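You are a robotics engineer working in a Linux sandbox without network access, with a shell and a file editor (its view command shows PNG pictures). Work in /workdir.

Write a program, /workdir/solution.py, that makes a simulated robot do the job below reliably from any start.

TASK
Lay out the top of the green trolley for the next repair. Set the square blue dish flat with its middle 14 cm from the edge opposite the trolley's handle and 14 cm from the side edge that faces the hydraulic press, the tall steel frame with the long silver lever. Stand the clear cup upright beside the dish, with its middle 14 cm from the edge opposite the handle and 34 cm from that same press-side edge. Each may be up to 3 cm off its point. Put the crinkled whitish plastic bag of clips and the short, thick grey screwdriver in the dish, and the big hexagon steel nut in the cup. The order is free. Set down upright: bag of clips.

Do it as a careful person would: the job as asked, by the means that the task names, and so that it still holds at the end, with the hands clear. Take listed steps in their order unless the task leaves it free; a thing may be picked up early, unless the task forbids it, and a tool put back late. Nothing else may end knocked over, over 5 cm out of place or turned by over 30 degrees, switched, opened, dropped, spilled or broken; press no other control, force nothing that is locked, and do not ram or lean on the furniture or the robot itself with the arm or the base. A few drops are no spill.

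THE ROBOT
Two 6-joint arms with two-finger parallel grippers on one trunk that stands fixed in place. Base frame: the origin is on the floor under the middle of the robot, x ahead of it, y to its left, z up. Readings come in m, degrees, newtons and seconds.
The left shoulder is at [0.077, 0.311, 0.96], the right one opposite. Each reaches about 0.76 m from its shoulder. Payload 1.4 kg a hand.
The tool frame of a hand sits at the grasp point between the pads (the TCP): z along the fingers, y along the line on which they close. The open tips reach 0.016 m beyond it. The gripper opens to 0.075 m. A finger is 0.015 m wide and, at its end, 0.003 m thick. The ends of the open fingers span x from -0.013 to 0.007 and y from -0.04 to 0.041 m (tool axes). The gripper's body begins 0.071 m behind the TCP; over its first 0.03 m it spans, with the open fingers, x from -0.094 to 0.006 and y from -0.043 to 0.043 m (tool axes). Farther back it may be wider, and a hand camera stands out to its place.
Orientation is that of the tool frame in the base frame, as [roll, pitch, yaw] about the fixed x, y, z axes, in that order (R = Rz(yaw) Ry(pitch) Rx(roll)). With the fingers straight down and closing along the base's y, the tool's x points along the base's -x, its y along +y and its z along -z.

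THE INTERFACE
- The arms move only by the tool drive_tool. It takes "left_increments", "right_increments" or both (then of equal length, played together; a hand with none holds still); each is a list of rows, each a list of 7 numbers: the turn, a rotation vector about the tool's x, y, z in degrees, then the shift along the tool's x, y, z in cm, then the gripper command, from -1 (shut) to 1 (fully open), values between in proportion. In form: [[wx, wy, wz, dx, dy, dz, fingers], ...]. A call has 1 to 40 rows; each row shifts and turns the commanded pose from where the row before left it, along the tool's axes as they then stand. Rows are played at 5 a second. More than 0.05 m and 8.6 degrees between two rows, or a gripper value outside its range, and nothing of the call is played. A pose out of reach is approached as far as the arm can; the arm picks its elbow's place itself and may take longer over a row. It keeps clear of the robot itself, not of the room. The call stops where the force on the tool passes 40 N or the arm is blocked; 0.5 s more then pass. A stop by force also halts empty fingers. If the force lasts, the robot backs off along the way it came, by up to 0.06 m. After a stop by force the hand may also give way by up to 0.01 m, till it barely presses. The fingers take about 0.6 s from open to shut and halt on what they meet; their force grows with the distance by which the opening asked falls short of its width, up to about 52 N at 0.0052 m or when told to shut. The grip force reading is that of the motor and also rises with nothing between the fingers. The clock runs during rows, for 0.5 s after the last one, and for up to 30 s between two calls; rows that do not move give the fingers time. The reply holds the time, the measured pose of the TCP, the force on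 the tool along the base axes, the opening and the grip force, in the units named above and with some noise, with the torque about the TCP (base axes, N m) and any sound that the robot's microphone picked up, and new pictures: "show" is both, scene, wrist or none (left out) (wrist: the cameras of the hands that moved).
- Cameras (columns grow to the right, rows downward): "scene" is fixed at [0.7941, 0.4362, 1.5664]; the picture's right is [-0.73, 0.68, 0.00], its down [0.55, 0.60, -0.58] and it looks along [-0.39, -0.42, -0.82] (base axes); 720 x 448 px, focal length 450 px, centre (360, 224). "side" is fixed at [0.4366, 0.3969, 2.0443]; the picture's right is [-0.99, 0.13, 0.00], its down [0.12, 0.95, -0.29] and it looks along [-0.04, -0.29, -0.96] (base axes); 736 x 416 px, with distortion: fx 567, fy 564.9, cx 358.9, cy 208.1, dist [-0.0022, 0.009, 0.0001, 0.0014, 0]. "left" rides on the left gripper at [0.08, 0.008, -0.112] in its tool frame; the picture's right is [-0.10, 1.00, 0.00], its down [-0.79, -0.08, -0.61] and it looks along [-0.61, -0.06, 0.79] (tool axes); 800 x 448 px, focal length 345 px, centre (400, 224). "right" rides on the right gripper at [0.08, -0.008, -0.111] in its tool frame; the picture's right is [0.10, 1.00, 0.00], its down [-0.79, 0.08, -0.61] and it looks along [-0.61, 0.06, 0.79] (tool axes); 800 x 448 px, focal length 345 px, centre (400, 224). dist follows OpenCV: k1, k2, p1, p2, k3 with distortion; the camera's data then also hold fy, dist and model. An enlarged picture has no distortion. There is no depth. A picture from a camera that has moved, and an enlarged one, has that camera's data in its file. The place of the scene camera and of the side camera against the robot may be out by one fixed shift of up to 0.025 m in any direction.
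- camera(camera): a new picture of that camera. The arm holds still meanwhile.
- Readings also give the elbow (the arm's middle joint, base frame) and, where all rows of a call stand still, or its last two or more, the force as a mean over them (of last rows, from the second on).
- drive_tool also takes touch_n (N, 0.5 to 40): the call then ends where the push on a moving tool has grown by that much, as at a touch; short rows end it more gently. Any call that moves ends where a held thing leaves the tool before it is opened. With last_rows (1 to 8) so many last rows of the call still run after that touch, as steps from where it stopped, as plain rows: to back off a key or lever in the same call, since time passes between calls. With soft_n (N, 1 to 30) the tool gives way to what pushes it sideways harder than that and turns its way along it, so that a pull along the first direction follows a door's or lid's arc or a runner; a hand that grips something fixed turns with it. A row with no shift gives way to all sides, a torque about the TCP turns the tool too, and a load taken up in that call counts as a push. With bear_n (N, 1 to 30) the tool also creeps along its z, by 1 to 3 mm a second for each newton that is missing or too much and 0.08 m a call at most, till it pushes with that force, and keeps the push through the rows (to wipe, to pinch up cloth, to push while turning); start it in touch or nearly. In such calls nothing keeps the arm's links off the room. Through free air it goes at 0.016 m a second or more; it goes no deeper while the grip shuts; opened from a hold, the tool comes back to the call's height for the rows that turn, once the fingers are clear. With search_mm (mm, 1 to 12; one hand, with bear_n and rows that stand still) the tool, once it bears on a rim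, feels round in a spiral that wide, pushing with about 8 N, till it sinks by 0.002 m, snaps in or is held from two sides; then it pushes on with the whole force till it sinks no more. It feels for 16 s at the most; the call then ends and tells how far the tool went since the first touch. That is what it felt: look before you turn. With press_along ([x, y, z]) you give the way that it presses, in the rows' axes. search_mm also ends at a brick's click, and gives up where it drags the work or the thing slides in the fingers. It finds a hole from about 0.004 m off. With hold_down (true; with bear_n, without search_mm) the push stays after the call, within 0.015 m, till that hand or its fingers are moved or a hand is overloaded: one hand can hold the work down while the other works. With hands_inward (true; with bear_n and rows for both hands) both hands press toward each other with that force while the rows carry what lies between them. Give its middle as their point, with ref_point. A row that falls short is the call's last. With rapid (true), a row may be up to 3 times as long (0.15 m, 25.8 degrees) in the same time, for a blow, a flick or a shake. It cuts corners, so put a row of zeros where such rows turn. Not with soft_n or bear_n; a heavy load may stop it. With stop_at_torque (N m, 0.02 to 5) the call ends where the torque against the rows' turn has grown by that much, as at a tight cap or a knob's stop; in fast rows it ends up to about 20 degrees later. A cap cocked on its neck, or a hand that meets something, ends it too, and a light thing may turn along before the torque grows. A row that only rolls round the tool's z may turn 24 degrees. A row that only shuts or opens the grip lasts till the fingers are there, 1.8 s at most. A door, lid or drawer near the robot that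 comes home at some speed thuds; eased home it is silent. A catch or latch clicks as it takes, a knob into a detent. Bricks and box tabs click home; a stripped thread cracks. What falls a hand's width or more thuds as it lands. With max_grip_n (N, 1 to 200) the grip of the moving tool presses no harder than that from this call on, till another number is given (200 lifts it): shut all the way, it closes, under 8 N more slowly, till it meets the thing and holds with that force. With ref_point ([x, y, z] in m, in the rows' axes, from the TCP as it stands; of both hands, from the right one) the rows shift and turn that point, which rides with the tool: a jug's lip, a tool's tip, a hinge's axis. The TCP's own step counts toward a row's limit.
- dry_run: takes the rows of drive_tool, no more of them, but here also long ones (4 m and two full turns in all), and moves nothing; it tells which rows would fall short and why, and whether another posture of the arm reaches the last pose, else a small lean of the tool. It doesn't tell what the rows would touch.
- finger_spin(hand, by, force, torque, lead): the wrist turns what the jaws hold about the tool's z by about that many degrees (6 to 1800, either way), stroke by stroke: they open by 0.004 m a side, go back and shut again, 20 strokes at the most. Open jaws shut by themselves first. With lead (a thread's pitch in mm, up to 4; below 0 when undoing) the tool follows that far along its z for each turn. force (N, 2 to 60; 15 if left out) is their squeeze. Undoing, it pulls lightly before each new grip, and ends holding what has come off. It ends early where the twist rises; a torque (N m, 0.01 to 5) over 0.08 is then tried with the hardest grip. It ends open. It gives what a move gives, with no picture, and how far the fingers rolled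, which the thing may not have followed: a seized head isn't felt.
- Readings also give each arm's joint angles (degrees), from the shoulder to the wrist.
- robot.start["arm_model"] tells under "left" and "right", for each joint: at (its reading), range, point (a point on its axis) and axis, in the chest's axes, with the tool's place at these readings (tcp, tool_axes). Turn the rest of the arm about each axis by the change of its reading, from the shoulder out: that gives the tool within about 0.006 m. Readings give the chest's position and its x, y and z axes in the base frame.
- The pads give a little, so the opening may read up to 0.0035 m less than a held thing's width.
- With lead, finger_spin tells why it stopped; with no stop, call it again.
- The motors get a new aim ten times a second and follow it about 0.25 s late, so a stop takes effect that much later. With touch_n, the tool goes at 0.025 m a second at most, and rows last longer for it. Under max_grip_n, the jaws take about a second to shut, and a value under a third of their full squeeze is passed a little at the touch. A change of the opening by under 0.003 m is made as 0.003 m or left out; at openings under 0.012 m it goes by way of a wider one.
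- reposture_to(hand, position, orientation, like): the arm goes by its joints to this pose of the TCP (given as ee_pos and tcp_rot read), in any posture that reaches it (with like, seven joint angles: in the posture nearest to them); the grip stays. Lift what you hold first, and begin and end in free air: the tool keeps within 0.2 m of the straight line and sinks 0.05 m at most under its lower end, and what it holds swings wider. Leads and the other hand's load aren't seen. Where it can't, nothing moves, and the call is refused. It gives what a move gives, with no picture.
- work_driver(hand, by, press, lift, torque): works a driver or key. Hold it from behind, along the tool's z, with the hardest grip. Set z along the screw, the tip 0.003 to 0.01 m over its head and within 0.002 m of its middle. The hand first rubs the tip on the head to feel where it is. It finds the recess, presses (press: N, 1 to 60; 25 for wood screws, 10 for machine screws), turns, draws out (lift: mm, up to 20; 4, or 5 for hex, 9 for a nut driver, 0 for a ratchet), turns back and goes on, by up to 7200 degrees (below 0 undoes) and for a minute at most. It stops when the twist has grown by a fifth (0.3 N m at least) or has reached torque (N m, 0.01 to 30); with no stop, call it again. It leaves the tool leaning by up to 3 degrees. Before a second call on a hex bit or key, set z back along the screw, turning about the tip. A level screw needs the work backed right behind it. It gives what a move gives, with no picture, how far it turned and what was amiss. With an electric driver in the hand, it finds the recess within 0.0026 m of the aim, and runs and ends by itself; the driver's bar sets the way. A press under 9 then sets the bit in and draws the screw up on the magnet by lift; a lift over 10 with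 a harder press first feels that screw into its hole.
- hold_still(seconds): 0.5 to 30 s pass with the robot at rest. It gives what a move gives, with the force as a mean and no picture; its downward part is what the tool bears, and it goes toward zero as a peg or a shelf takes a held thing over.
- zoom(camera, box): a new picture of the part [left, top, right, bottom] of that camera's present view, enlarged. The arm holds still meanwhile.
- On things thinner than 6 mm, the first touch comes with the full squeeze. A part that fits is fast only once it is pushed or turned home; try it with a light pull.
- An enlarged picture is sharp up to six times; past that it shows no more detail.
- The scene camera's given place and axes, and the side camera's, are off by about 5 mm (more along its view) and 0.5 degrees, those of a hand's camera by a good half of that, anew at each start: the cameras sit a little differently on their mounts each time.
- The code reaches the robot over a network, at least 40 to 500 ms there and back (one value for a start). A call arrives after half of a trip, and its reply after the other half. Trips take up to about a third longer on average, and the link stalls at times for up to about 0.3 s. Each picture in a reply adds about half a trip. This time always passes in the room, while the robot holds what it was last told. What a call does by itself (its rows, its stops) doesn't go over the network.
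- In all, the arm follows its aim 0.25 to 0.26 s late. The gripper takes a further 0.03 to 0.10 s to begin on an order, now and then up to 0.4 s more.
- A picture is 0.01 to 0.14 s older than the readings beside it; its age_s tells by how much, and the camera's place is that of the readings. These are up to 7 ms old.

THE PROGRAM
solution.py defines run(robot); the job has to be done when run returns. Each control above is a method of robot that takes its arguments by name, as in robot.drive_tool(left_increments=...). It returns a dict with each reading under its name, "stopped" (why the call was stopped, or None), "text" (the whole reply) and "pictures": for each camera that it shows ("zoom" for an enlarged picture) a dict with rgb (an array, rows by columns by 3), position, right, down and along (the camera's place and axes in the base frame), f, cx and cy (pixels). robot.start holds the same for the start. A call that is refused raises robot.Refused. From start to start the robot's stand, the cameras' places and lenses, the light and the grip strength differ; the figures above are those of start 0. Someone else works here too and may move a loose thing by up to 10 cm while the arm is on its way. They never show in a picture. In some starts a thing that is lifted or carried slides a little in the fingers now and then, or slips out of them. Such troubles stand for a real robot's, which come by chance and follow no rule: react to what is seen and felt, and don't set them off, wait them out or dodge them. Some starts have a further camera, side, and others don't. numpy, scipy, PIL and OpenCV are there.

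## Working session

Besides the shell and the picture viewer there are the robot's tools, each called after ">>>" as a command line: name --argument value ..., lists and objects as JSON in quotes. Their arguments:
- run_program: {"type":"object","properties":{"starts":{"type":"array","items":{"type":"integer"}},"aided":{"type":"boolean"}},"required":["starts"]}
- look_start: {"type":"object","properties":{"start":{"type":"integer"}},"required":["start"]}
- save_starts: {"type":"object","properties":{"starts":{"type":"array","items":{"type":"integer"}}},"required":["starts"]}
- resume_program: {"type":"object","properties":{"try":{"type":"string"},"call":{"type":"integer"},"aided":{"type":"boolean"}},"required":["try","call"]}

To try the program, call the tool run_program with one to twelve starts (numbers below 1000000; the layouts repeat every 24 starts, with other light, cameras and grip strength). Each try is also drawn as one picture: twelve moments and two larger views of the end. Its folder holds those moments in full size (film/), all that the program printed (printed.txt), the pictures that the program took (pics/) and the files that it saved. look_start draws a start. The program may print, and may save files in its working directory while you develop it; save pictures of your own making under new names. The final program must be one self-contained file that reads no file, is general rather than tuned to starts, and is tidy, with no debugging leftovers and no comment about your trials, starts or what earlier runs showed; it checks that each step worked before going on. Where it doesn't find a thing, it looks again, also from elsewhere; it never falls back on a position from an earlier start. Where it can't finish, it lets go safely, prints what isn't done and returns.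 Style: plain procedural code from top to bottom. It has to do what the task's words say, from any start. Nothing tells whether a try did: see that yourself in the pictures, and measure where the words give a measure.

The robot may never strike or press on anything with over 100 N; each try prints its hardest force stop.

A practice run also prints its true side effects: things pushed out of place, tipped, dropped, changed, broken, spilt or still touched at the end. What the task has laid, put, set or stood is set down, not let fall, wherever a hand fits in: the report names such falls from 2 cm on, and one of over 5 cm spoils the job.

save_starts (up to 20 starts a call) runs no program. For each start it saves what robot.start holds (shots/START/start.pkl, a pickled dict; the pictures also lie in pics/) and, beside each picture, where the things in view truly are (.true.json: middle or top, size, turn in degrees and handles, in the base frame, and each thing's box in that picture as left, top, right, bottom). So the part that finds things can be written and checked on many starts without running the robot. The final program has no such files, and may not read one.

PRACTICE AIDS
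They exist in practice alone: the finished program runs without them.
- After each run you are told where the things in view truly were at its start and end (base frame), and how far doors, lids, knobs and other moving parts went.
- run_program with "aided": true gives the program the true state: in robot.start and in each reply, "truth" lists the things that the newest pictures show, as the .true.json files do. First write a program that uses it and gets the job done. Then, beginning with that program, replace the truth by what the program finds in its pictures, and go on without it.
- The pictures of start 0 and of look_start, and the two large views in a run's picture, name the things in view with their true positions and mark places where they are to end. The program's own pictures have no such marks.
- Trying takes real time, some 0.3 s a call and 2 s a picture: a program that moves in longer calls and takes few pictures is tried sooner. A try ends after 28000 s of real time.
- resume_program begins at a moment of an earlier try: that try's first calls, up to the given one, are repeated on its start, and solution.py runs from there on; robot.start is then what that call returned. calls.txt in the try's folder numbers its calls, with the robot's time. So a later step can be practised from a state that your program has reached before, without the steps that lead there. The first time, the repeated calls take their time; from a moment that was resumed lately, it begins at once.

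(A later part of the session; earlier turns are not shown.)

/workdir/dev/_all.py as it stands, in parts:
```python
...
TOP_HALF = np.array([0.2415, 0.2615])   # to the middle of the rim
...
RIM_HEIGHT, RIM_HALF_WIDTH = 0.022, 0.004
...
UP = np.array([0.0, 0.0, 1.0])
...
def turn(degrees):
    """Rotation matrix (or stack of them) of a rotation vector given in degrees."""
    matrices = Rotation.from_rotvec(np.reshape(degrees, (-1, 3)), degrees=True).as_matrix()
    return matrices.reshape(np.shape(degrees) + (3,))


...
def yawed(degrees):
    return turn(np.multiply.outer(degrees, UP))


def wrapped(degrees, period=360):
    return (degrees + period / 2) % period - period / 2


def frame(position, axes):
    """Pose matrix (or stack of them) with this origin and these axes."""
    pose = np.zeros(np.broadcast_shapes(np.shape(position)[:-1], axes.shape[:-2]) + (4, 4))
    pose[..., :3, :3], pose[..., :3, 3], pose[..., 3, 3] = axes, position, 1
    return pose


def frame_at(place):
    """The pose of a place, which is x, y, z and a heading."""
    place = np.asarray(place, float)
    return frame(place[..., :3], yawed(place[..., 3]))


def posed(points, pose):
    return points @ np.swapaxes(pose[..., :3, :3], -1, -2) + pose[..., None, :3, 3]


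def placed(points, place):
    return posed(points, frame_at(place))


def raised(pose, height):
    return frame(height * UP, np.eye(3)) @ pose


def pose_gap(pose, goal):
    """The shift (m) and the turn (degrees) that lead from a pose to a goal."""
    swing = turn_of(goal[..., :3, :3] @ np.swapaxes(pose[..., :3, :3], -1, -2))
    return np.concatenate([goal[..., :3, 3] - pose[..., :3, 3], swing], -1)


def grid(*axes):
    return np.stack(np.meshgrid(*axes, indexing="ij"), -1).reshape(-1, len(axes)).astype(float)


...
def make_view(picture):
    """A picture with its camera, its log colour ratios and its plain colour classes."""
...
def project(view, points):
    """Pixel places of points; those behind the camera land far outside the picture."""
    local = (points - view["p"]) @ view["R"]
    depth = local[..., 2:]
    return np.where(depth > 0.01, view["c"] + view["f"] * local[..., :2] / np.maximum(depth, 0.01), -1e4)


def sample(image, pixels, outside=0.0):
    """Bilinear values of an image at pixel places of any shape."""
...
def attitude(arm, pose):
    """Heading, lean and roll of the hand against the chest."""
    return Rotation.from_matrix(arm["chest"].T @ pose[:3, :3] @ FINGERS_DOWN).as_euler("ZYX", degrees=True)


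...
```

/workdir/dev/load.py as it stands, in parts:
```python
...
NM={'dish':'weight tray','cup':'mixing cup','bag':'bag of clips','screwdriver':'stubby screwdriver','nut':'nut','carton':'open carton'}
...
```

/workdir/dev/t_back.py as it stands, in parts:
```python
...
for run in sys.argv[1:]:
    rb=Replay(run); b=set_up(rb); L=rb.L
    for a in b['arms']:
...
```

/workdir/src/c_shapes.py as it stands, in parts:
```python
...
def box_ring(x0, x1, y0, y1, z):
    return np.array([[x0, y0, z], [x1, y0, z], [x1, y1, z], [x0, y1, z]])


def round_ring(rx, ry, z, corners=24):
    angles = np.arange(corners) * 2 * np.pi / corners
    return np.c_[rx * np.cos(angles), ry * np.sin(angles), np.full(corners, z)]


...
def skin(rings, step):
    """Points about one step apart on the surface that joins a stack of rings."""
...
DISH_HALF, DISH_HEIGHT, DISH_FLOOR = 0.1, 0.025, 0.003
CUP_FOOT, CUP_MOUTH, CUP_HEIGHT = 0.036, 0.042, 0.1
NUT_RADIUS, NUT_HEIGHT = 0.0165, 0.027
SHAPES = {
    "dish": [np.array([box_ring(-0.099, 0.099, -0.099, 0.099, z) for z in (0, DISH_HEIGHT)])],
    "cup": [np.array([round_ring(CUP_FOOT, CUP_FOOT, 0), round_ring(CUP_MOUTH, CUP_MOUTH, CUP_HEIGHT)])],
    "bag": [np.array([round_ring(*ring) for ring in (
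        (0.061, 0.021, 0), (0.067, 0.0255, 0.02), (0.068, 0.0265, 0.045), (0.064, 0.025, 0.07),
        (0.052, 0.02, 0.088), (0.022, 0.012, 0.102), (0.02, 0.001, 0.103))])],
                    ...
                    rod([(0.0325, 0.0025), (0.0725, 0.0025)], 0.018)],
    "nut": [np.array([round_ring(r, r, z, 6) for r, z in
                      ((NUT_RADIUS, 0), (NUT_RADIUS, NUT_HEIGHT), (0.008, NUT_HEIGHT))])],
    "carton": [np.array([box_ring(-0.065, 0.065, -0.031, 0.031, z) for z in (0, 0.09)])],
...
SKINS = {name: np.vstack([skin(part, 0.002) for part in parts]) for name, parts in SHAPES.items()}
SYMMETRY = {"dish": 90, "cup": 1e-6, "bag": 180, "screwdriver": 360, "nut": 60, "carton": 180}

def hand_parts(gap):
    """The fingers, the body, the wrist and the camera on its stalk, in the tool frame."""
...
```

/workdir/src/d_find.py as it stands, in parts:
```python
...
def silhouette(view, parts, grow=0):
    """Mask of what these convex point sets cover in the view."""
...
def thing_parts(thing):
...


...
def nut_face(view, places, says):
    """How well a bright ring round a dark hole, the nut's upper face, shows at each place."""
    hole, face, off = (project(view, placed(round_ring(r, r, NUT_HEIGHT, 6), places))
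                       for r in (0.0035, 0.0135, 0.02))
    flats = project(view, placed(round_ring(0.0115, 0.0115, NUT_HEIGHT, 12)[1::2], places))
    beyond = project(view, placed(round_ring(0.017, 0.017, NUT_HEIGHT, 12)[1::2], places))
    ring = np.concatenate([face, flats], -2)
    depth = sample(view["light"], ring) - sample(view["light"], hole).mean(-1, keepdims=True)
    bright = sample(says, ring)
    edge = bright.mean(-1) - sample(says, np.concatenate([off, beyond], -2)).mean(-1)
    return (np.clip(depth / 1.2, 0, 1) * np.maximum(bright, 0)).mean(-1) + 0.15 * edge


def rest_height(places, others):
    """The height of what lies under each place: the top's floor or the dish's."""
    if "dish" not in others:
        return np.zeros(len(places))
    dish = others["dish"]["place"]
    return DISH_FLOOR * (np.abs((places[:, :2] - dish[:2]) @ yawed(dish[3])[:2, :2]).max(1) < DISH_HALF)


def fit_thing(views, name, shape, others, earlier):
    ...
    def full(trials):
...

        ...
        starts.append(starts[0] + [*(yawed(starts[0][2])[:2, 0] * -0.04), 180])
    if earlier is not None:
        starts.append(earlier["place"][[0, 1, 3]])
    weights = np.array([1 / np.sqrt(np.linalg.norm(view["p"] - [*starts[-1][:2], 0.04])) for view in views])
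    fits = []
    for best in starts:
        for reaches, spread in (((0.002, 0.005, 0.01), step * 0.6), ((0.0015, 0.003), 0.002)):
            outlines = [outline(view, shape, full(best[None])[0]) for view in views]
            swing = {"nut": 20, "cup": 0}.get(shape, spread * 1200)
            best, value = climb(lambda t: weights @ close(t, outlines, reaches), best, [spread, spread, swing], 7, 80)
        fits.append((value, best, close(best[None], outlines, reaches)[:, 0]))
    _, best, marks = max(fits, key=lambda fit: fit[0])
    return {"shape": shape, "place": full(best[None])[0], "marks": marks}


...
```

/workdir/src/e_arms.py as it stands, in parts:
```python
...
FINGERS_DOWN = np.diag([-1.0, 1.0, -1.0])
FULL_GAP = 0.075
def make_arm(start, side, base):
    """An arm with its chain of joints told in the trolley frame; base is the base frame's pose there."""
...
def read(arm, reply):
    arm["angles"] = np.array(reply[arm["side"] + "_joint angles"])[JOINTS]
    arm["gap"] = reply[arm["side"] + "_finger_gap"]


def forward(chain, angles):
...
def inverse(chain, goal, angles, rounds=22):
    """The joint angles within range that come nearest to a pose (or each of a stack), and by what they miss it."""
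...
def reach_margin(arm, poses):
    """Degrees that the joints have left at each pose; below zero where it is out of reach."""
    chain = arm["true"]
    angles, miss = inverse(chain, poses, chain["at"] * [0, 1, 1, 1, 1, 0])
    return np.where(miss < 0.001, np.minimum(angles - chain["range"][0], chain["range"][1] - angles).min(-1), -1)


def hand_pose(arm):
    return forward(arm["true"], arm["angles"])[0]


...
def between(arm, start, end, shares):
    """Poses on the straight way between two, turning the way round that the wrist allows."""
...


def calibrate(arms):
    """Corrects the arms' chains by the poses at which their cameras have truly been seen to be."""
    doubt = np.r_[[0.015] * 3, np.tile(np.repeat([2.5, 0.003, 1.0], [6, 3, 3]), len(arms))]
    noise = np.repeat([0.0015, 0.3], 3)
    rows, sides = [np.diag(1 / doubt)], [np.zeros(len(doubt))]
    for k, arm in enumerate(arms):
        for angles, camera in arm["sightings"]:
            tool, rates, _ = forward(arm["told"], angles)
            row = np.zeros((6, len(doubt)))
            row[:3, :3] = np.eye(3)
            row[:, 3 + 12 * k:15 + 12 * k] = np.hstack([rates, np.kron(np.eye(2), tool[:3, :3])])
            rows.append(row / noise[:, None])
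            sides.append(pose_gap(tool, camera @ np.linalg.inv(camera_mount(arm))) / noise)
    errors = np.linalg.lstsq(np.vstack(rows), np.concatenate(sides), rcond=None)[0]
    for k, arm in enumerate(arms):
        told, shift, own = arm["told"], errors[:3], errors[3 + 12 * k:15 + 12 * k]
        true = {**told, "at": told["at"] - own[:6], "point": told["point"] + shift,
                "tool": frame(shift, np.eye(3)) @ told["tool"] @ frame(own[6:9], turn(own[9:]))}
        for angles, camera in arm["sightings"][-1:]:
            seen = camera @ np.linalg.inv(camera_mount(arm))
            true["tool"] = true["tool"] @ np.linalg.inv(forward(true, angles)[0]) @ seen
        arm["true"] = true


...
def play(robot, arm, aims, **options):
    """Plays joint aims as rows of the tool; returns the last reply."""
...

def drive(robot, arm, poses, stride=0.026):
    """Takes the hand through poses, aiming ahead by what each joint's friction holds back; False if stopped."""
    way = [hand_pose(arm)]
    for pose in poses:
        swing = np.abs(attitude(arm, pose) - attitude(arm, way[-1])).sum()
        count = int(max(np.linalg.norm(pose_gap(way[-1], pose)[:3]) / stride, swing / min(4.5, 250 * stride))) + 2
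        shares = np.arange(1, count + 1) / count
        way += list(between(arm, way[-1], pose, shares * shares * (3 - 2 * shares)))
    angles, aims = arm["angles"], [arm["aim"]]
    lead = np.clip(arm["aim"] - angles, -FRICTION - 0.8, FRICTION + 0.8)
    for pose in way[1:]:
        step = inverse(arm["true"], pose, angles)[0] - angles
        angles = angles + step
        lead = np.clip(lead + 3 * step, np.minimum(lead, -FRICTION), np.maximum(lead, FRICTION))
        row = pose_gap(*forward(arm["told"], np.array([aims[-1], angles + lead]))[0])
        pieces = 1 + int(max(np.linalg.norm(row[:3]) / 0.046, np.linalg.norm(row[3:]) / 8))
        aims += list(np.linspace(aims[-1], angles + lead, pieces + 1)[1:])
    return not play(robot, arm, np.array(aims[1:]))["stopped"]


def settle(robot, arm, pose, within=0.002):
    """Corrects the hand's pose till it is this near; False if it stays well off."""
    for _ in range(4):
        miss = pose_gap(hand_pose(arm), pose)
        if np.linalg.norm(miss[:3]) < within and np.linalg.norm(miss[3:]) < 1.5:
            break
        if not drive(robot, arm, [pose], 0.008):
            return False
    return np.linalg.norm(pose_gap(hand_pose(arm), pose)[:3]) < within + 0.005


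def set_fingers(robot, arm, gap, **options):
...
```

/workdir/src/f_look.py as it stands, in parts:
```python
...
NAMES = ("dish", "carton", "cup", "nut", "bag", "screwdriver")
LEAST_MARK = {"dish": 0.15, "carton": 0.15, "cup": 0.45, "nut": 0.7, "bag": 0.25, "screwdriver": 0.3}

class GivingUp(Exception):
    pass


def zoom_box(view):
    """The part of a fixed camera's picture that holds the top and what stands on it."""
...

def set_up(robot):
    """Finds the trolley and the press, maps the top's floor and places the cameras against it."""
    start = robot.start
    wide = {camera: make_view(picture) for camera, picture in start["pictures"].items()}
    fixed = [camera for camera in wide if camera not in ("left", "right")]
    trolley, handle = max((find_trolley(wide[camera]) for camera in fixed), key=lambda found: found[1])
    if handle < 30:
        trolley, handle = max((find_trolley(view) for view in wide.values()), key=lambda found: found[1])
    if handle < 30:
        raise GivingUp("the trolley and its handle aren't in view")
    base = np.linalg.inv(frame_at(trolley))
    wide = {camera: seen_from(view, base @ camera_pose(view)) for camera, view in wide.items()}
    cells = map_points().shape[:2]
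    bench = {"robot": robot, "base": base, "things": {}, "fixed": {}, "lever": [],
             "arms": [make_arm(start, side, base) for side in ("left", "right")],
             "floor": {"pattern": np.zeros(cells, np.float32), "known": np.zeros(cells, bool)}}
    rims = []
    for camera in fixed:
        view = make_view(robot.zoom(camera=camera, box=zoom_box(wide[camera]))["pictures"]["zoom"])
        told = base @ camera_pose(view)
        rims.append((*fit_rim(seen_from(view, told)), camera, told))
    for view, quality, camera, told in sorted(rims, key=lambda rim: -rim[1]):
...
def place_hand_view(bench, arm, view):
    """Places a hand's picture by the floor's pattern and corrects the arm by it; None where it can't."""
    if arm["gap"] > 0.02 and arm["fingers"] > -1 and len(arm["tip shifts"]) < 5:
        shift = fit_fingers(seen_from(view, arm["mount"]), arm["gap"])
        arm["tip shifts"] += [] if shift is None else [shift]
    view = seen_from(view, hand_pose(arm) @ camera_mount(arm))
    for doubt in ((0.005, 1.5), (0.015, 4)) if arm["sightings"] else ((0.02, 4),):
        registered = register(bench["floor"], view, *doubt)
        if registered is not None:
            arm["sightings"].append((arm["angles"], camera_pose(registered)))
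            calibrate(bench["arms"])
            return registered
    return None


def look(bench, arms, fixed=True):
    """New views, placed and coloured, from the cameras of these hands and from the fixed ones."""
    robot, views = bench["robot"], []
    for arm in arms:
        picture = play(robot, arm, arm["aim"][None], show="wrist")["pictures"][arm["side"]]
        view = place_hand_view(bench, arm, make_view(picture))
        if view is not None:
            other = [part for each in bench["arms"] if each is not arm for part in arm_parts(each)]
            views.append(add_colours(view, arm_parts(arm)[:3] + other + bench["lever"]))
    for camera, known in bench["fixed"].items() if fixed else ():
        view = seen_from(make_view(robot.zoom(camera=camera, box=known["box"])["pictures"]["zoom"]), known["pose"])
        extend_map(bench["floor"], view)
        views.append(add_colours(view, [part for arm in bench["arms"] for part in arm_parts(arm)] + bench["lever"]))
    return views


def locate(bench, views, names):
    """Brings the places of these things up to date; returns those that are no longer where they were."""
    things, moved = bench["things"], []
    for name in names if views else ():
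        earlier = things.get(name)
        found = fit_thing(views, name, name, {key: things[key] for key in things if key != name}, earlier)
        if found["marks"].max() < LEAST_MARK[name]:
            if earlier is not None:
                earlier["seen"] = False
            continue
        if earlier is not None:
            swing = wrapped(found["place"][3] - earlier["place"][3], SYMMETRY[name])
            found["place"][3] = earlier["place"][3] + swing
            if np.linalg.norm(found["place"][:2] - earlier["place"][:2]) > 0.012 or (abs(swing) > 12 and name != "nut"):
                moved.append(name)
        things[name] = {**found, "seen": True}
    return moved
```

```bash
cd /workdir && python3 - <<'EOF'
import re
def sub(path,a,b,n=1):
    s=open(path).read(); assert s.count(a)>=1,(path,a); open(path,'w').write(s.replace(a,b) if n==0 else s.replace(a,b,n))
# ---- shapes: the nut is taken as round
sub('src/c_shapes.py','''    "nut": [np.array([round_ring(r, r, z, 6) for r, z in
                      ((NUT_RADIUS, 0), (NUT_RADIUS, NUT_HEIGHT), (0.008, NUT_HEIGHT))])],''','''    "nut": [np.array([round_ring(r, r, z, 12) for r, z in
                      ((NUT_RADIUS, 0), (NUT_RADIUS, NUT_HEIGHT), (0.008, NUT_HEIGHT))])],''')
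sub('src/c_shapes.py','"nut": 60,','"nut": 1e-6,')
s=open('src/d_find.py').read()
a=s.index('    hole, face, off = '); b=s.index('def rest_height')
s=s[:a]+'''    hole, face, beyond = (project(view, placed(round_ring(r, r, NUT_HEIGHT, 12), places))
                          for r in (0.0035, 0.012, 0.0185))
    depth = sample(view["light"], face) - sample(view["light"], hole).mean(-1, keepdims=True)
    bright = sample(says, face)
    edge = bright.mean(-1) - sample(says, beyond).mean(-1)
    return (np.clip(depth / 1.2, 0, 1) * np.maximum(bright, 0)).mean(-1) + 0.15 * edge


def cup_is_filled(views, things):
    """Whether something dark lies on the cup's even white floor, seen through its mouth or through its wall."""
    cup = things["cup"]["place"]
    spots = grid(*[np.arange(-0.03, 0.031, 0.002)] * 2, [0.004])
    spots = placed(spots[np.linalg.norm(spots[:, :2], axis=1) < 0.029], cup)
    others = [part for name in things if name not in ("cup", "nut", "dish") for part in thing_parts(things[name])]
    for view in views:
        pixels = project(view, spots)
        free = sample(~(view["hidden"] | silhouette(view, others, 3)), pixels) > 0.99
        at_mouth = spots + (view["p"] - spots) * CUP_HEIGHT / view["p"][2]
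        beyond = np.linalg.norm(at_mouth[:, :2] - cup[:2], axis=1) - CUP_MOUTH
        for part in (free & (beyond < -0.006), free & (beyond > 0.006)):
            if part.sum() > 150 and np.ptp(np.percentile(sample(view["light"], pixels[part]), [5, 90])) > 0.4:
                return True
    return False


'''+s[b:]
s=s.replace('swing = {"nut": 20, "cup": 0}.get(shape, spread * 1200)','swing = 0 if shape in ("cup", "nut") else spread * 1200')
open('src/d_find.py','w').write(s)

# ---- arms
sub('src/e_arms.py','''    arm["gap"] = reply[arm["side"] + "_finger_gap"]
''','''    arm["gap"] = reply[arm["side"] + "_finger_gap"]
    arm["push"] = reply[arm["side"] + "_contact_force"][2]
''')
sub('src/e_arms.py','''    """Degrees that the joints have left at each pose; below zero where it is out of reach."""
    chain = arm["true"]
    angles, miss = inverse(chain, poses, chain["at"] * [0, 1, 1, 1, 1, 0])
    return np.where(miss < 0.001, np.minimum(angles - chain["range"][0], chain["range"][1] - angles).min(-1), -1)
''','''    """Degrees that the joints have left at each pose; below zero where it is out of reach.

    Those of the elbow count less toward its stretched end, where the hand is hard to steer."""
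    chain = arm["true"]
    angles, miss = inverse(chain, poses, chain["at"] * [0, 1, 1, 1, 1, 0])
    left = np.minimum((angles - chain["range"][0]) / [1, 1, 4, 1, 1, 1], chain["range"][1] - angles)
    return np.where(miss < 0.001, left.min(-1), -1)
''')
sub('src/e_arms.py','def drive(robot, arm, poses, stride=0.026):','def drive(robot, arm, poses, stride=0.026, **options):')
sub('src/e_arms.py','np.array(aims[1:]))["stopped"]','np.array(aims[1:]), **options)["stopped"]')
sub('src/e_arms.py','''        miss = pose_gap(hand_pose(arm), pose)
        if np.linalg.norm(miss[:3]) < within and np.linalg.norm(miss[3:]) < 1.5:
            break
        if not drive(robot, arm, [pose], 0.008):
            return False
''','''        now = hand_pose(arm)
        shift, swing = np.linalg.norm(pose_gap(now, pose).reshape(2, 3), axis=1)
        if shift < within and swing < 3:
            break
        if not drive(robot, arm, [pose if swing > 2 else frame(pose[:3, 3], now[:3, :3])], 0.008):
            return False
''')
sub('src/e_arms.py','def settle(robot, arm, pose, within=0.002):','def settle(robot, arm, pose, within=0.0025):')
sub('src/e_arms.py','doubt = np.r_[[0.015] * 3,','doubt = np.r_[[0.025] * 3,')

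# ---- looking
s=open('src/f_look.py').read()
s=s.replace('''class GivingUp(Exception):
    pass


''','')
s=s.replace('''def set_up(robot):
    """Finds the trolley and the press, maps the top's floor and places the cameras against it."""
    start = robot.start
''','''def set_up(robot, start):
    """Finds the trolley and the press, maps the top's floor and places the cameras against it; None if it can't."""
''')
s=re.sub(r'raise GivingUp\(.*\)','return None',s)
s=s.replace('"things": {}, "fixed": {}, "lever": [],','"things": {}, "fixed": {}, "lever": [], "misses": [],')
s=s.replace('''        view = place_hand_view(bench, arm, make_view(picture))
        if view is not None:
''','''        view = place_hand_view(bench, arm, make_view(picture))
        arm["sighted"] = view is not None
        if view is not None:
''')
a=s.index('        if found["marks"].max() < LEAST_MARK[name]:')
s=s[:a]+'''        if found["marks"].max() < LEAST_MARK[name]:
            if name == "nut" and is_seen(bench, "cup") and cup_is_filled(views, things):
                found["place"] = things["cup"]["place"].copy()
            else:
                if earlier is not None:
                    earlier["seen"] = False
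                continue
        if earlier is not None:
            swing = wrapped(found["place"][3] - earlier["place"][3], SYMMETRY[name])
            found["place"][3] = earlier["place"][3] + swing
            if np.linalg.norm(found["place"][:2] - earlier["place"][:2]) > 0.012 or abs(swing) > 12:
                moved.append(name)
        things[name] = {**found, "seen": True}
    return moved


def is_seen(bench, name):
    return name in bench["things"] and bench["things"][name]["seen"]


'''
open('src/f_look.py','w').write(s)
EOF
cat > src/g_plan.py <<'EOF'
# ---------------------------------------------------------------- planning

# Where the fingers pinch each thing (in its own frame, closing along y) and at every how many degrees round it,
# how wide they open to take it, by how much to let it go, the openings at which they hold it, and with what force.
GRIPS = {
    "dish": {"spots": [(x, 0.097, 0.0165) for x in (0, -0.03, 0.03)], "every": 90,
             "take": 0.03, "free": 0.02, "held": (0.001, 0.012), "force": 40},
    "cup": {"spots": [(0, 0.0405, 0.087)], "every": 15,
            "take": 0.026, "free": 0.024, "held": (0.001, 0.01), "force": 14},
    "bag": {"spots": [(x, 0, 0.058) for x in (0, -0.015, 0.015)], "every": 360,
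            "take": FULL_GAP, "free": FULL_GAP, "held": (0.025, 0.062), "force": 14},
    "screwdriver": {"spots": [(x, 0, 0.015) for x in (-0.018, -0.03, -0.005)], "every": 360,
                    "take": 0.058, "free": 0.054, "held": (0.025, 0.047), "force": 25},
    "nut": {"spots": [(0, 0, 0.025)], "every": 30,
            "take": 0.05, "free": 0.037, "held": (0.021, 0.035), "force": 30},
}
PINCH = np.array([0, 0, 0.008])   # in the tool frame
ROOM_HALF, ROOM_CELL, ROOM_LEVEL = 0.4, 0.0025, 0.003
ENOUGH, AMPLE = 0.002, 0.02
LIFTS = (0.018, 0.045, 0.06, 0.12, 0.15)


def map_room(bench, left_out):
    """For each height, the level distance to the nearest obstacle that reaches up to it."""
    rim = np.array([box_ring(-TOP_HALF[0], TOP_HALF[0], -TOP_HALF[1], TOP_HALF[1], RIM_HEIGHT)] * 2)
    posts = grid(*(np.r_[-half + np.arange(0, 0.022, 0.002), half - np.arange(0, 0.022, 0.002)] for half in TOP_HALF),
                 [RIM_HEIGHT])
    points = [skin(rim, 0.002), posts]
    for name, thing in bench["things"].items():
        if name not in left_out:
            with_flap = [1, 1, 1.5 if name == "carton" else 1]
            points.append(placed(SKINS[thing["shape"]] * with_flap, thing["place"]))
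    points = np.vstack(points)
    places = np.arange(-ROOM_HALF, ROOM_HALF, ROOM_CELL) + ROOM_CELL / 2
    heights = np.zeros((len(places), len(places)))
    np.maximum.at(heights, tuple(((points[:, :2] + ROOM_HALF) / ROOM_CELL).astype(int).T), points[:, 2])
    heights[places > TOP_HALF[0] + 0.015] = 0.21
    heights[:, places * bench["press side"] > TOP_HALF[1] + 0.035] = 0.22
    levels = []
    for level in np.arange(0, 0.23, ROOM_LEVEL):
        free = np.uint8(heights < max(level - 0.002, 0.005))
        levels.append(cv2.distanceTransform(free, cv2.DIST_L2, 5) - cv2.distanceTransform(1 - free, cv2.DIST_L2, 5))
    return (np.minimum(levels, 200) - 0.5) * ROOM_CELL


def clearance(room, points, poses):
    """The least level distance between these points and any obstacle, at each of a stack of poses."""
    least = []
    for chunk in np.array_split(poses, 1 + len(poses) // 200):
        cells = (posed(points, chunk) + [ROOM_HALF, ROOM_HALF, 0]) / [ROOM_CELL, ROOM_CELL, ROOM_LEVEL]
        i, j, k = np.moveaxis(np.clip(cells.astype(int), 0, np.roll(room.shape, -1) - 1), -1, 0)
        least.append(room[k, i, j].min(-1))
    return np.concatenate(least)


def hand_points(gap):
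    return np.vstack([skin(part, 0.005 if k < 2 else 0.012) for k, part in enumerate(hand_parts(gap))])


def thing_points(shape):
    """Points on a thing's sides and sole."""
    parts = SHAPES[shape]
    soles = [skin(np.array([part[0], part[0] * 0 + part[0].mean(0)]), 0.012) for part in parts]
    return np.vstack([skin(part, 0.007) for part in parts] + soles)


def holds_on(shape):
    """Poses of the hand against a thing in which it can hold it, and how much each is disliked."""
    grip, holds, dislikes = GRIPS[shape], [], []
    headings = (0,) if shape == "nut" else (0, 180)
    for (k, spot), around, heading, lean in itertools.product(
            enumerate(grip["spots"]), range(0, 360, grip["every"]), headings, (10, 20, 30, 40)):
        axes = yawed(heading) @ turn([0, -lean, 0]) @ FINGERS_DOWN
        holds.append(frame_at([0, 0, 0, around]) @ frame(spot - axes @ PINCH, axes))
        dislikes.append(0.003 * (k > 0) + 0.00008 * abs(lean - 18))
    return np.array(holds), np.array(dislikes)


def plan_carry(room, arm, shape, hold, start, goal):
    """The lowest roomy way for the hand that takes a thing from above one place to above another.

    Returns its worth and its poses, or None."""
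    back = np.linalg.inv(hold)
    points = np.vstack([hand_points(GRIPS[shape]["held"][1]), posed(thing_points(shape), back)])
    aside = np.cross(UP, goal[:3] - start[:3])
    aside /= np.linalg.norm(aside) + 1e-9
    ways = []
    for lift in LIFTS:
        first, last = (raised(frame_at(place), max(0, lift - place[2])) @ hold for place in (start, goal))
        middle = ((first + last) @ back)[:3, 3] / 2
        for offset, turned in itertools.product((0, -0.04, 0.04, -0.08, 0.08), (0.5, 0, 1)):
            halfway = between(arm, first, last, [turned])[0] @ back
            via = frame(middle + offset * aside, halfway[:3, :3]) @ hold
            poses = np.vstack([between(arm, a, b, np.linspace(0, 1, 8)) for a, b in ((first, via), (via, last))])
            room_left = clearance(room, points, raised(poses, -0.01))
            if room_left[1:].min() > min(ENOUGH, max(room_left[0], -ENOUGH)):
                worth = (np.minimum(room_left, AMPLE).mean() + min(room_left.min(), AMPLE)
                         - 0.15 * lift - 0.02 * abs(offset) - 0.001 * (turned != 0.5))
                ways.append((worth, [first, via, last], poses))
    for worth, way, poses in sorted(ways, key=lambda way: -way[0])[:4]:
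        if reach_margin(arm, poses).min() >= 0:
            return worth, way
    return None


def plan_move(bench, name, goals, dislikes, least=ENOUGH, in_hand=None):
    """The best arm, hold, goal and way to bring a thing to one of the goals, or None.

    least is the room that the hand needs where it takes the thing; in_hand is the arm and the hold
    where the thing has already been taken up."""
    shape, place = bench["things"][name]["shape"], bench["things"][name]["place"]
    thing = frame_at(place)
    pick_map, room = map_room(bench, [name]), map_room(bench, [name] + contents(bench, name))
    taking, freeing = hand_points(GRIPS[shape]["take"]), hand_points(GRIPS[shape]["free"])
    goal_room = clearance(room, thing_points(shape), frame_at(goals))
    goals, dislikes, goal_room = (each[goal_room > ENOUGH] for each in (goals, dislikes, goal_room))
    options = []
    for arm in bench["arms"] if in_hand is None else in_hand[:1]:
        if in_hand is None:
            holds, hold_dislikes = holds_on(shape)
            pick_room = clearance(pick_map, taking, thing @ holds)
            pick_reach = np.minimum(reach_margin(arm, thing @ holds), reach_margin(arm, raised(thing @ holds, 0.045)))
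            for missed in bench["misses"]:
                if missed["name"] == name and missed["arm"] is arm:
                    hold_dislikes += 0.015 * (np.linalg.norm(pose_gap(holds, missed["hold"])[:, 3:], axis=1) < 12)
        else:
            holds, hold_dislikes, pick_room, pick_reach = in_hand[1][None], np.zeros(1), np.ones(1), np.full(1, 10)
        h, g = np.nonzero(((pick_room > least) & (pick_reach >= 0))[:, None] & np.ones(len(goals), bool))
        if len(h) == 0:
            continue
        puts = frame_at(goals[g]) @ holds[h]
        rooms = np.minimum([pick_room[h], clearance(room, freeing, puts), goal_room[g]], AMPLE)
        reach = np.minimum(pick_reach[h], reach_margin(arm, raised(puts, 0.02)))
        worth = (rooms.min(0) + 0.5 * rooms.sum(0) + 0.0009 * np.minimum(reach, 10) - hold_dislikes[h] - dislikes[g]
                 - (0.0003 if name == "dish" else 0.00003) * np.abs(wrapped(goals[g, 3] - place[3])))
        options += [(worth[k], arm, holds[h[k]], goals[g[k]])
                    for k in np.flatnonzero((rooms[1] > ENOUGH) & (reach >= 0))]
    plans = []
    for worth, arm, hold, goal in sorted(options, key=lambda option: -option[0])[:30]:
        carry = plan_carry(room, arm, shape, hold, place, goal)
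        if carry is not None:
            plans.append({"worth": worth + carry[0], "name": name, "arm": arm, "hold": hold,
                          "goal": goal, "way": carry[1]})
        if len(plans) == 4:
            break
    return max(plans, key=lambda plan: plan["worth"], default=None)


# ---------------------------------------------------------------- the job

ORDER = ("dish", "bag", "screwdriver", "cup", "nut")
HOMES = {"bag": "dish", "screwdriver": "dish", "nut": "cup"}
FROM_PRESS_SIDE = {"dish": 0.14, "cup": 0.34}
FROM_FAR_EDGE = 0.14
NEAR_ENOUGH = 0.014


def asked_spot(bench, name):
    edge = TOP_HALF + RIM_HALF_WIDTH
    return np.array([FROM_FAR_EDGE - edge[0], bench["press side"] * (edge[1] - FROM_PRESS_SIDE[name])])


def is_in(bench, name, home):
    things = bench["things"]
    if name not in things or home not in things:
        return False
    inverse_home = np.linalg.inv(frame_at(things[home]["place"]))
    if home == "cup":
        return np.linalg.norm(posed(things[name]["place"][None, :3], inverse_home)[0, :2]) < CUP_FOOT
    points = posed(placed(SKINS[things[name]["shape"]], things[name]["place"]), inverse_home)
    return np.abs(points[:, :2]).max() < DISH_HALF + 0.003


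def contents(bench, home):
    return [name for name in HOMES if home in FROM_PRESS_SIDE and is_in(bench, name, home)]


def is_done(bench, name):
    if not is_seen(bench, name):
        return False
    if name in HOMES:
        return is_in(bench, name, HOMES[name])
    return np.linalg.norm(bench["things"][name]["place"][:2] - asked_spot(bench, name)) < NEAR_ENOUGH


def goals_of(bench, name):
    """The places at which a thing may end, and how much each is disliked."""
    things = bench["things"]
    if name not in HOMES:
        headings = np.arange(0, 360, 90 if name == "dish" else 15)
        return grid(*asked_spot(bench, name)[:, None], [0], headings), np.zeros(len(headings))
    home = things[HOMES[name]]["place"]
    if name == "nut":
        # The hand doesn't reach the cup's floor: the nut is let go as deep inside as the fingers fit.
        goals = grid(*home[:2, None], [0.046, 0.05, 0.054, 0.06], np.arange(0, 360, 30))
        return goals, 2 * goals[:, 2]
    waiting = [other for other in ("bag", "screwdriver")
               if other != name and other in things and not is_in(bench, other, "dish")]
    goals = np.array([[*placed(np.array([[0, side * y, DISH_FLOOR]]), home + [0, 0, 0, heading])[0], home[3] + heading]
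                      for heading in range(0, 360, 90) for side in (-1, 1)
                      for y in ((0.05,) if waiting else (0.056, 0.05, 0.044, 0.038, 0.025, 0))])
    dislikes = np.zeros(len(goals))
    for other in waiting:
        dislikes -= 0.25 * np.linalg.norm(goals[:, :2] - things[other]["place"][:2], axis=1)
    return goals, dislikes


def spare_places(bench, name, keep_from=()):
    """Free places on the top's floor near a thing, away from some spots, and how much each is disliked."""
    things = bench["things"]
    place = things[name]["place"]
    goals = place * [1, 1, 0, 1] + grid(*[np.arange(-0.15, 0.16, 0.03)] * 2, [0], [0])
    good = (np.abs(goals[:, :2]) < TOP_HALF).all(1)
    good &= rest_height(goals, {key: things[key] for key in things if key != name}) == 0
    for spot in keep_from:
        good &= np.linalg.norm(goals[:, :2] - spot[:2], axis=1) > np.linalg.norm(place[:2] - spot[:2]) + 0.04
    return goals[good], 0.15 * np.linalg.norm(goals[good, :2] - place[:2], axis=1)


def next_moves(bench):
    """The plan for the first waiting thing that can be brought home, after one that clears its way if need be."""
    things = bench["things"]
    waiting = [name for name in ORDER if not is_done(bench, name)
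               and is_seen(bench, name) and is_seen(bench, HOMES.get(name, name))]
    for name in waiting:
        plan = plan_move(bench, name, *goals_of(bench, name))
        if plan is not None:
            return plan
    for name in waiting:
        plan = plan_move(bench, name, *goals_of(bench, name), least=-0.003)
        if plan is not None:
            return plan
    return None


EOF
cat > src/h_act.py <<'EOF'
# ---------------------------------------------------------------- handling

TRAVEL_HEIGHT = 0.19
MOST_MOVES = 24


def at_height(pose, height):
    return raised(pose, max(0, height - pose[2, 3]))


def park(robot, arm):
    """Takes the empty hand straight up and back to its place beside the work."""
    pose = hand_pose(arm)
    if np.linalg.norm(pose_gap(pose, arm["rest"])[:3]) < 0.04:
        return
    if pose[2, 3] < TRAVEL_HEIGHT:
        drive(robot, arm, [raised(pose, 0.035)], 0.008)
        drive(robot, arm, [at_height(pose, TRAVEL_HEIGHT + 0.01)], 0.02)
    arm["fingers"] = 1.0
    drive(robot, arm, [arm["rest"]])


def second_sight(robot):
    """The start's readings and pictures taken anew, with both arms swung out of the cameras' way."""
    sight = {**robot.start, "pictures": {}}
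    for side in ("left", "right"):
        park(robot, make_arm(robot.start, side, np.eye(4)))
    for camera in robot.start["pictures"]:
        reply = robot.camera(camera=camera)
        sight = {**sight, **reply, "pictures": {**sight["pictures"], **reply["pictures"]}}
    return sight


def vantage(bench, spot):
    """An arm and a pose of its hand from which its camera looks down on a spot."""
    options = []
    for arm, short in itertools.product(bench["arms"], np.arange(0.05, 0.4, 0.05)):
        way = spot - arm["true"]["point"][0, :2]
        axes = yawed(np.degrees(np.arctan2(way[1], way[0]))) @ turn([0, -30, 0]) @ FINGERS_DOWN
        pose = frame([*(spot - short * way / np.linalg.norm(way)), TRAVEL_HEIGHT + 0.03], axes)
        options.append((min(reach_margin(arm, pose), 4) - 10 * short - np.linalg.norm(way), arm, pose))
    return max(options, key=lambda option: option[0])[1:]


def survey(bench):
    """Finds everything afresh with both hands out of the way, and looks from above for what is missing."""
    robot, things = bench["robot"], bench["things"]
    for arm in bench["arms"]:
        park(robot, arm)
    for thing in things.values():
        thing["seen"] = False
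    locate(bench, look(bench, bench["arms"]), NAMES)
    spots = [things[name]["place"][:2] for name in ORDER if name in things and not is_seen(bench, name)]
    for spot in spots + list(grid([-0.11, 0.11], [-0.12, 0.12])):
        if all(is_seen(bench, name) for name in ORDER):
            break
        arm, pose = vantage(bench, spot)
        drive(robot, arm, [pose])
        locate(bench, look(bench, [arm]), [name for name in NAMES if not is_seen(bench, name)])
        park(robot, arm)


def take(bench, plan):
    """Comes down on a thing, looking again on the way, and shuts the fingers; returns the hold, or None."""
    robot, things, name, arm = bench["robot"], bench["things"], plan["name"], plan["arm"]
    shape = things[name]["shape"]
    grip = GRIPS[shape]

    def grasp():
        return frame_at(things[name]["place"]) @ plan["hold"]

    def missed():
        bench["misses"].append(plan)

    above = SKINS[shape][:, 2].max() + things[name]["place"][2] + 0.035
    sighted = False
    for height, stride in ((TRAVEL_HEIGHT, 0.026), (above, 0.015)):
        if not drive(robot, arm, [at_height(grasp(), height)], stride):
            return missed()
        if locate(bench, look(bench, [arm]), NAMES):
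            return None
        sighted |= arm["sighted"]
        arm["fingers"] = 2 * grip["take"] / FULL_GAP - 1
    if not (sighted and is_seen(bench, name) and settle(robot, arm, at_height(grasp(), above - 0.008))
            and drive(robot, arm, [raised(grasp(), 0.004)], 0.006, touch_n=16)):
        return missed()
    look(bench, [arm], fixed=False)
    if not settle(robot, arm, grasp()):
        return missed()
    set_fingers(robot, arm, 0, max_grip_n=grip["force"])
    if not is_held(arm, shape):
        set_fingers(robot, arm, grip["take"])
        return missed()
    return np.linalg.inv(frame_at(things[name]["place"])) @ hand_pose(arm)


def is_held(arm, shape):
    least, most = GRIPS[shape]["held"]
    return least <= arm["gap"] <= most


def ride_along(bench, name, arm, hold):
    """Tells a held thing and its contents at the places to which the hand has brought them."""
    things, pose = bench["things"], hand_pose(arm) @ np.linalg.inv(hold)
    old = things[name]["place"]
    swing = wrapped(np.degrees(np.arctan2(pose[1, 0], pose[0, 0])) - old[3])
    change = frame_at([*pose[:3, 3], old[3] + swing]) @ np.linalg.inv(frame_at(old))
    for each in [name] + contents(bench, name):
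        place = things[each]["place"]
        things[each]["place"] = np.r_[posed(place[None, :3], change)[0], place[3] + swing]


def carry(bench, plan, hold):
    """Carries the held thing to above its goal, planning anew where the room has changed.

    Returns the place at which to set it down, or None where it has slipped out."""
    robot, things, name, arm = bench["robot"], bench["things"], plan["name"], plan["arm"]
    shape, home = things[name]["shape"], things.get(HOMES.get(name), {"place": np.zeros(4)})["place"]
    others = [each for each in NAMES if each not in [name] + contents(bench, name)]
    for _ in range(4):
        first, *rest = (pose @ np.linalg.inv(plan["hold"]) @ hold for pose in plan["way"])
        arrived = (drive(robot, arm, [raised(first, 0.003)], 0.008) and is_held(arm, shape)
                   and drive(robot, arm, rest, 0.018))
        ride_along(bench, name, arm, hold)
        if not is_held(arm, shape):
            return None
        moved = locate(bench, look(bench, [arm]), others)
        ride_along(bench, name, arm, hold)
        home, was = things.get(HOMES.get(name), {"place": np.zeros(4)})["place"], home
        if arrived and not moved:
            return plan["goal"] + (home - was) * [1, 1, 0, 0]
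        plan = (plan_move(bench, name, *goals_of(bench, name), in_hand=(arm, hold))
                or plan_move(bench, name, *spare_places(bench, name), in_hand=(arm, hold)))
        if plan is None:
            break
    return things[name]["place"] * [1, 1, 0, 1]


def set_down(robot, arm, pose):
    """Lowers the hand to a pose, at the end in short steps till what it holds is borne, and stops pressing."""
    height = hand_pose(arm)[2, 3] - pose[2, 3]
    ready = settle(robot, arm, raised(pose, height), 0.004)
    if height > 0.025:
        ready = drive(robot, arm, [raised(pose, 0.018)], 0.008) and settle(robot, arm, raised(pose, 0.016), 0.003)
    for height in (0.007, 0.001, -0.003):
        if not drive(robot, arm, [raised(pose, height)], 0.004):
            break
        held_up = hand_pose(arm)[2, 3] - pose[2, 3] - height
        if arm["push"] + 1000 * held_up > 10:
            break
    play(robot, arm, arm["angles"][None])


def move(bench, plan):
    """Takes a thing up, carries it, sets it down and lets go."""
    robot, name, arm = bench["robot"], plan["name"], plan["arm"]
    hold = take(bench, plan)
    if hold is None:
        return
    shape = bench["things"][name]["shape"]
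    goal = carry(bench, plan, hold)
    if goal is not None:
        set_down(robot, arm, frame_at(goal) @ hold)
        ride_along(bench, name, arm, hold)
    set_fingers(robot, arm, GRIPS[shape]["free"])


def run(robot):
    bench = set_up(robot, robot.start) or set_up(robot, second_sight(robot))
    if bench is None:
        print("Nothing is done: the trolley or the press beside it wasn't found.")
        return
    survey(bench)
    for _ in range(MOST_MOVES):
        plan = next_moves(bench)
        if plan is None:
            break
        move(bench, plan)
        survey(bench)
    for name in ORDER:
        if not is_done(bench, name):
            print(f"Not done: the {name}", "isn't in its place." if is_seen(bench, name) else "wasn't found.")
EOF
sed -i 's/set_up(rb)/set_up(rb,rb.start)/' dev/*.py; cat dev/t_plan.py
```

```text
exec(open('dev/load.py').read())
class Fake:
    def __init__(s,L): s.start=L[0][1]; s.L=L
    def zoom(s,camera,box): return s.L[1 if camera=='scene' else 2][1]
    def drive_tool(s,**k): return s.start
for f in sorted(glob.glob('runs/005*/log.pkl'))[:int(sys.argv[1])]:
    L=pickle.load(open(f,'rb')); t0=time.time()
    b=set_up(Fake(L)); V=look(b,b['arms']); locate(b,V,NAMES)
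    print(f,len(V),'%.1fs'%(time.time()-t0),b['press side'],b['lever'][0].reshape(2,-1,3).mean(1).ravel(),[len(a['tip shifts']) for a in b['arms']])
    cv2.imwrite('dev/t.png',np.vstack([overlay(v,b['things']) for v in V])[...,::-1])
    for n in ('dish','bag','screwdriver','cup','nut'):
        t0=time.time(); p=plan_move(b,n,*goals_of(b,n))
        if p is None: print('  ',n,None); continue
        pick=frame_at(b['things'][n]['place'])@p['hold']; put=frame_at(p['goal'])@p['hold']; a=p['arm']
        room=map_room(b,[n]); hp=hand_points(GRIPS[n]['take'])
        print('  %-12s'%n,a['side'],'%.3f'%p['worth'],'pick',pick[:3,3],attitude(a,pick)[:2].round(),'put',put[:3,3],attitude(a,put)[:2].round(),'via',p['way'][1][:3,3],attitude(a,p['way'][1])[0].round(),'room',clearance(room,hp,np.array([pick,put])),'reach',reach_margin(a,np.array([pick,put])).round(),'%.1fs'%(time.time()-t0))
        b['things'][n]['place']=p['goal']
```

```bash
cd /workdir && python3 - <<'EOF'
def sub(path,a,b):
    s=open(path).read(); assert s.count(a)==1,(path,a,s.count(a)); open(path,'w').write(s.replace(a,b))
sub('src/g_plan.py','''"goal": goal, "way": carry[1]})''','''"goal": goal, "way": carry[1], "home": home_spot(bench, name)})''')
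sub('src/g_plan.py','''def is_in(bench''','''def home_spot(bench, name):
    """Where the thing that is to hold this one stands, as a shift of a place."""
    return bench["things"][HOMES[name]]["place"] * [1, 1, 0, 0] if name in HOMES else np.zeros(4)


def is_in(bench''')
sub('src/h_act.py','''    shape, home = things[name]["shape"], things.get(HOMES.get(name), {"place": np.zeros(4)})["place"]
''','''    shape = things[name]["shape"]
''')
sub('src/h_act.py','''        home, was = things.get(HOMES.get(name), {"place": np.zeros(4)})["place"], home
''','')
sub('src/h_act.py','plan["goal"] + (home - was) * [1, 1, 0, 0]','plan["goal"] + home_spot(bench, name) - plan["home"]')
EOF
cat > dev/t_sim.py <<'EOF'
exec(open('dev/load.py').read())
def bench_of(n):
    s=pickle.load(open(f'shots/{n}/start.pkl','rb')); T=json.load(open(glob.glob(f'shots/{n}/pics/*side.true.json')[0]))
    T=T if isinstance(T,list) else T['things']; T={t['name']:t for t in T}; c=np.array(T['tool trolley top tray']['top'])
    base=np.linalg.inv(frame_at([c[0],c[1],0.725,0]))
    things={k:{'shape':k,'seen':True,'place':np.r_[np.array(T[v]['centre'][:2])-c[:2],0,T[v]['yaw']-90*(k=='bag')]} for k,v in NM.items()}
    return {'things':things,'arms':[make_arm(s,h,base) for h in('left','right')],'misses':[],'press side':1},c
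def show(b,p):
    n=p['name']; pick=frame_at(b['things'][n]['place'])@p['hold']; put=frame_at(p['goal'])@p['hold']; a=p['arm']; sh=b['things'][n]['shape']
    room=map_room(b,[n])
    print('  %-12s'%n,a['side'][0],'%.3f'%p['worth'],'pick',pick[:3,3],attitude(a,pick)[:2].round(),'put',p['goal'],attitude(a,put)[:2].round(),'via',p['way'][1][:3,3],'room',clearance(room,hand_points(GRIPS[sh]['take']),pick[None]),clearance(room,hand_points(GRIPS[sh]['free']),put[None]),'reach',reach_margin(a,np.array([pick,put])).round())
def shove(b,name,rng):
    t=b['things'][name]; old=t['place'].copy(); inside=contents(b,name); room=map_room(b,[name]+inside)
    for _ in range(200):
        ang=rng.uniform(0,6.28); d=rng.uniform(0.02,0.1); new=old+[d*np.cos(ang),d*np.sin(ang),0,rng.uniform(-35,35)]
        if (np.abs(new[:2])<TOP_HALF).all() and clearance(room,thing_points(name),frame_at(new)[None])[0]>0.004 and (name=='dish' or rest_height(new[None],b['things'])[0]==old[2]):
            for k in inside: p=b['things'][k]['place']; b['things'][k]['place']=np.r_[posed(p[None,:3],frame_at(new)@np.linalg.inv(frame_at(old)))[0],p[3]+new[3]-old[3]]
            t['place']=new; return
def play_out(b,verbose,event=None):
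    seq=[]
    for k in range(14):
        p=next_moves(b)
        if event and p and (event[0]==p['name'] or event[2]==k): shove(b,event[0],event[1]); seq.append('<%s %s>'%(event[0],b['things'][event[0]]['place'].round(3))); event=None; p=next_moves(b)
        if p is None: break
        if verbose: show(b,p)
        n=p['name']; old=b['things'][n]['place']; new=p['goal']*[1,1,n!='nut',1]
        for c in contents(b,n): q=b['things'][c]['place']; b['things'][c]['place']=np.r_[posed(q[None,:3],frame_at(new)@np.linalg.inv(frame_at(old)))[0],q[3]+new[3]-old[3]]
        b['things'][n]['place']=new; seq.append(n[:3]+':'+p['arm']['side'][0]+'%d'%(1000*(p['way'][1]@np.linalg.inv(p['hold']))[2,3]))
    return seq,[n for n in ORDER if not is_done(b,n)]
if __name__=='__main__':
  if len(sys.argv)==1:
    for n in (0,1,2):
        b,c=bench_of(n); t0=time.time(); print(n,c); print(play_out(b,True),'%.0fs'%(time.time()-t0))
  else:
    for seed in range(int(sys.argv[1]),int(sys.argv[2])):
        rng=np.random.default_rng(seed); b,c=bench_of(seed%3); seq,left=play_out(b,len(sys.argv)>3,(ORDER[seed//3%5],rng,rng.integers(0,8)))
        print(seed,' '.join(seq),'LEFT %s'%left if left else '',flush=True)
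EOF
python3 dev/t_sim.py
```

```text
Traceback (most recent call last):
  File "/workdir/dev/t_sim.py", line 33, in <module>
    b,c=bench_of(n); t0=time.time(); print(n,c); print(play_out(b,True),'%.0fs'%(time.time()-t0))
        ~~~~~~~~^^^
  File "/workdir/dev/t_sim.py", line 6, in bench_of
    things={k:{'shape':k,'seen':True,'place':np.r_[np.array(T[v]['centre'][:2])-c[:2],0,T[v]['yaw']-90*(k=='bag')]} for k,v in NM.items()}
                                                            ~~~~^^^^^^^^^^
KeyError: 'centre'
```

```bash
cd /workdir && python3 - <<'EOF'
s=open('dev/t_sim.py').read()
s=s.replace("T={t['name']:t for t in T}; c=np.array(T['tool trolley top tray']['top'])","c=np.array([t for t in T if t['name']=='tool trolley top tray'][0]['top']); T={t['name']:t for t in T if 'centre' in t}")
open('dev/t_sim.py','w').write(s)
EOF
python3 dev/t_sim.py
```

```text
0 [0.515 0.035 0.725]
  dish         l 0.096 pick [-0.012  0.136  0.024] [-90. -10.] put [-0.105  0.126  0.     0.   ] [-90. -10.] via [-0.107  0.132  0.042] room [0.036] [0.021] reach [18. 32.]
  bag          l 0.187 pick [-0.07  -0.136  0.065] [  0. -30.] put [-0.105  0.175  0.003  0.   ] [  0. -30.] via [-0.169  0.01   0.11 ] room [0.041] [0.054] reach [13. 32.]
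  screwdriver  r 0.072 pick [-0.091 -0.214  0.023] [  4. -20.] put [-0.105  0.075  0.003  0.   ] [  0. -20.] via [-0.142 -0.072  0.068] room [0.011] [0.014] reach [28. 12.]
  cup          r 0.096 pick [ 0.022 -0.103  0.095] [-15. -20.] put [-0.105 -0.075  0.     0.   ] [-15. -20.] via [-0.048 -0.108  0.113] room [0.045] [0.161] reach [12. 25.]
  nut          l -0.054 pick [-0.174 -0.134  0.033] [-150.  -10.] put [-0.105 -0.075  0.054  0.   ] [-150.  -10.] via [-0.139 -0.104  0.153] room [0.025] [0.002] reach [15. 12.]
(['dis:l18', 'bag:l45', 'scr:r44', 'cup:r18', 'nut:l120'], []) 7sTraceback (most recent call last):
  File "/workdir/dev/t_sim.py", line 33, in <module>
    b,c=bench_of(n); t0=time.time(); print(n,c); print(play_out(b,True),'%.0fs'%(time.time()-t0))
        ~~~~~~~~^^^
  File "/workdir/dev/t_sim.py", line 6, in bench_of
    things={k:{'shape':k,'seen':True,'place':np.r_[np.array(T[v]['centre'][:2])-c[:2],0,T[v]['yaw']-90*(k=='bag')]} for k,v in NM.items()}
                                                            ~^^^
KeyError: 'open carton'
```

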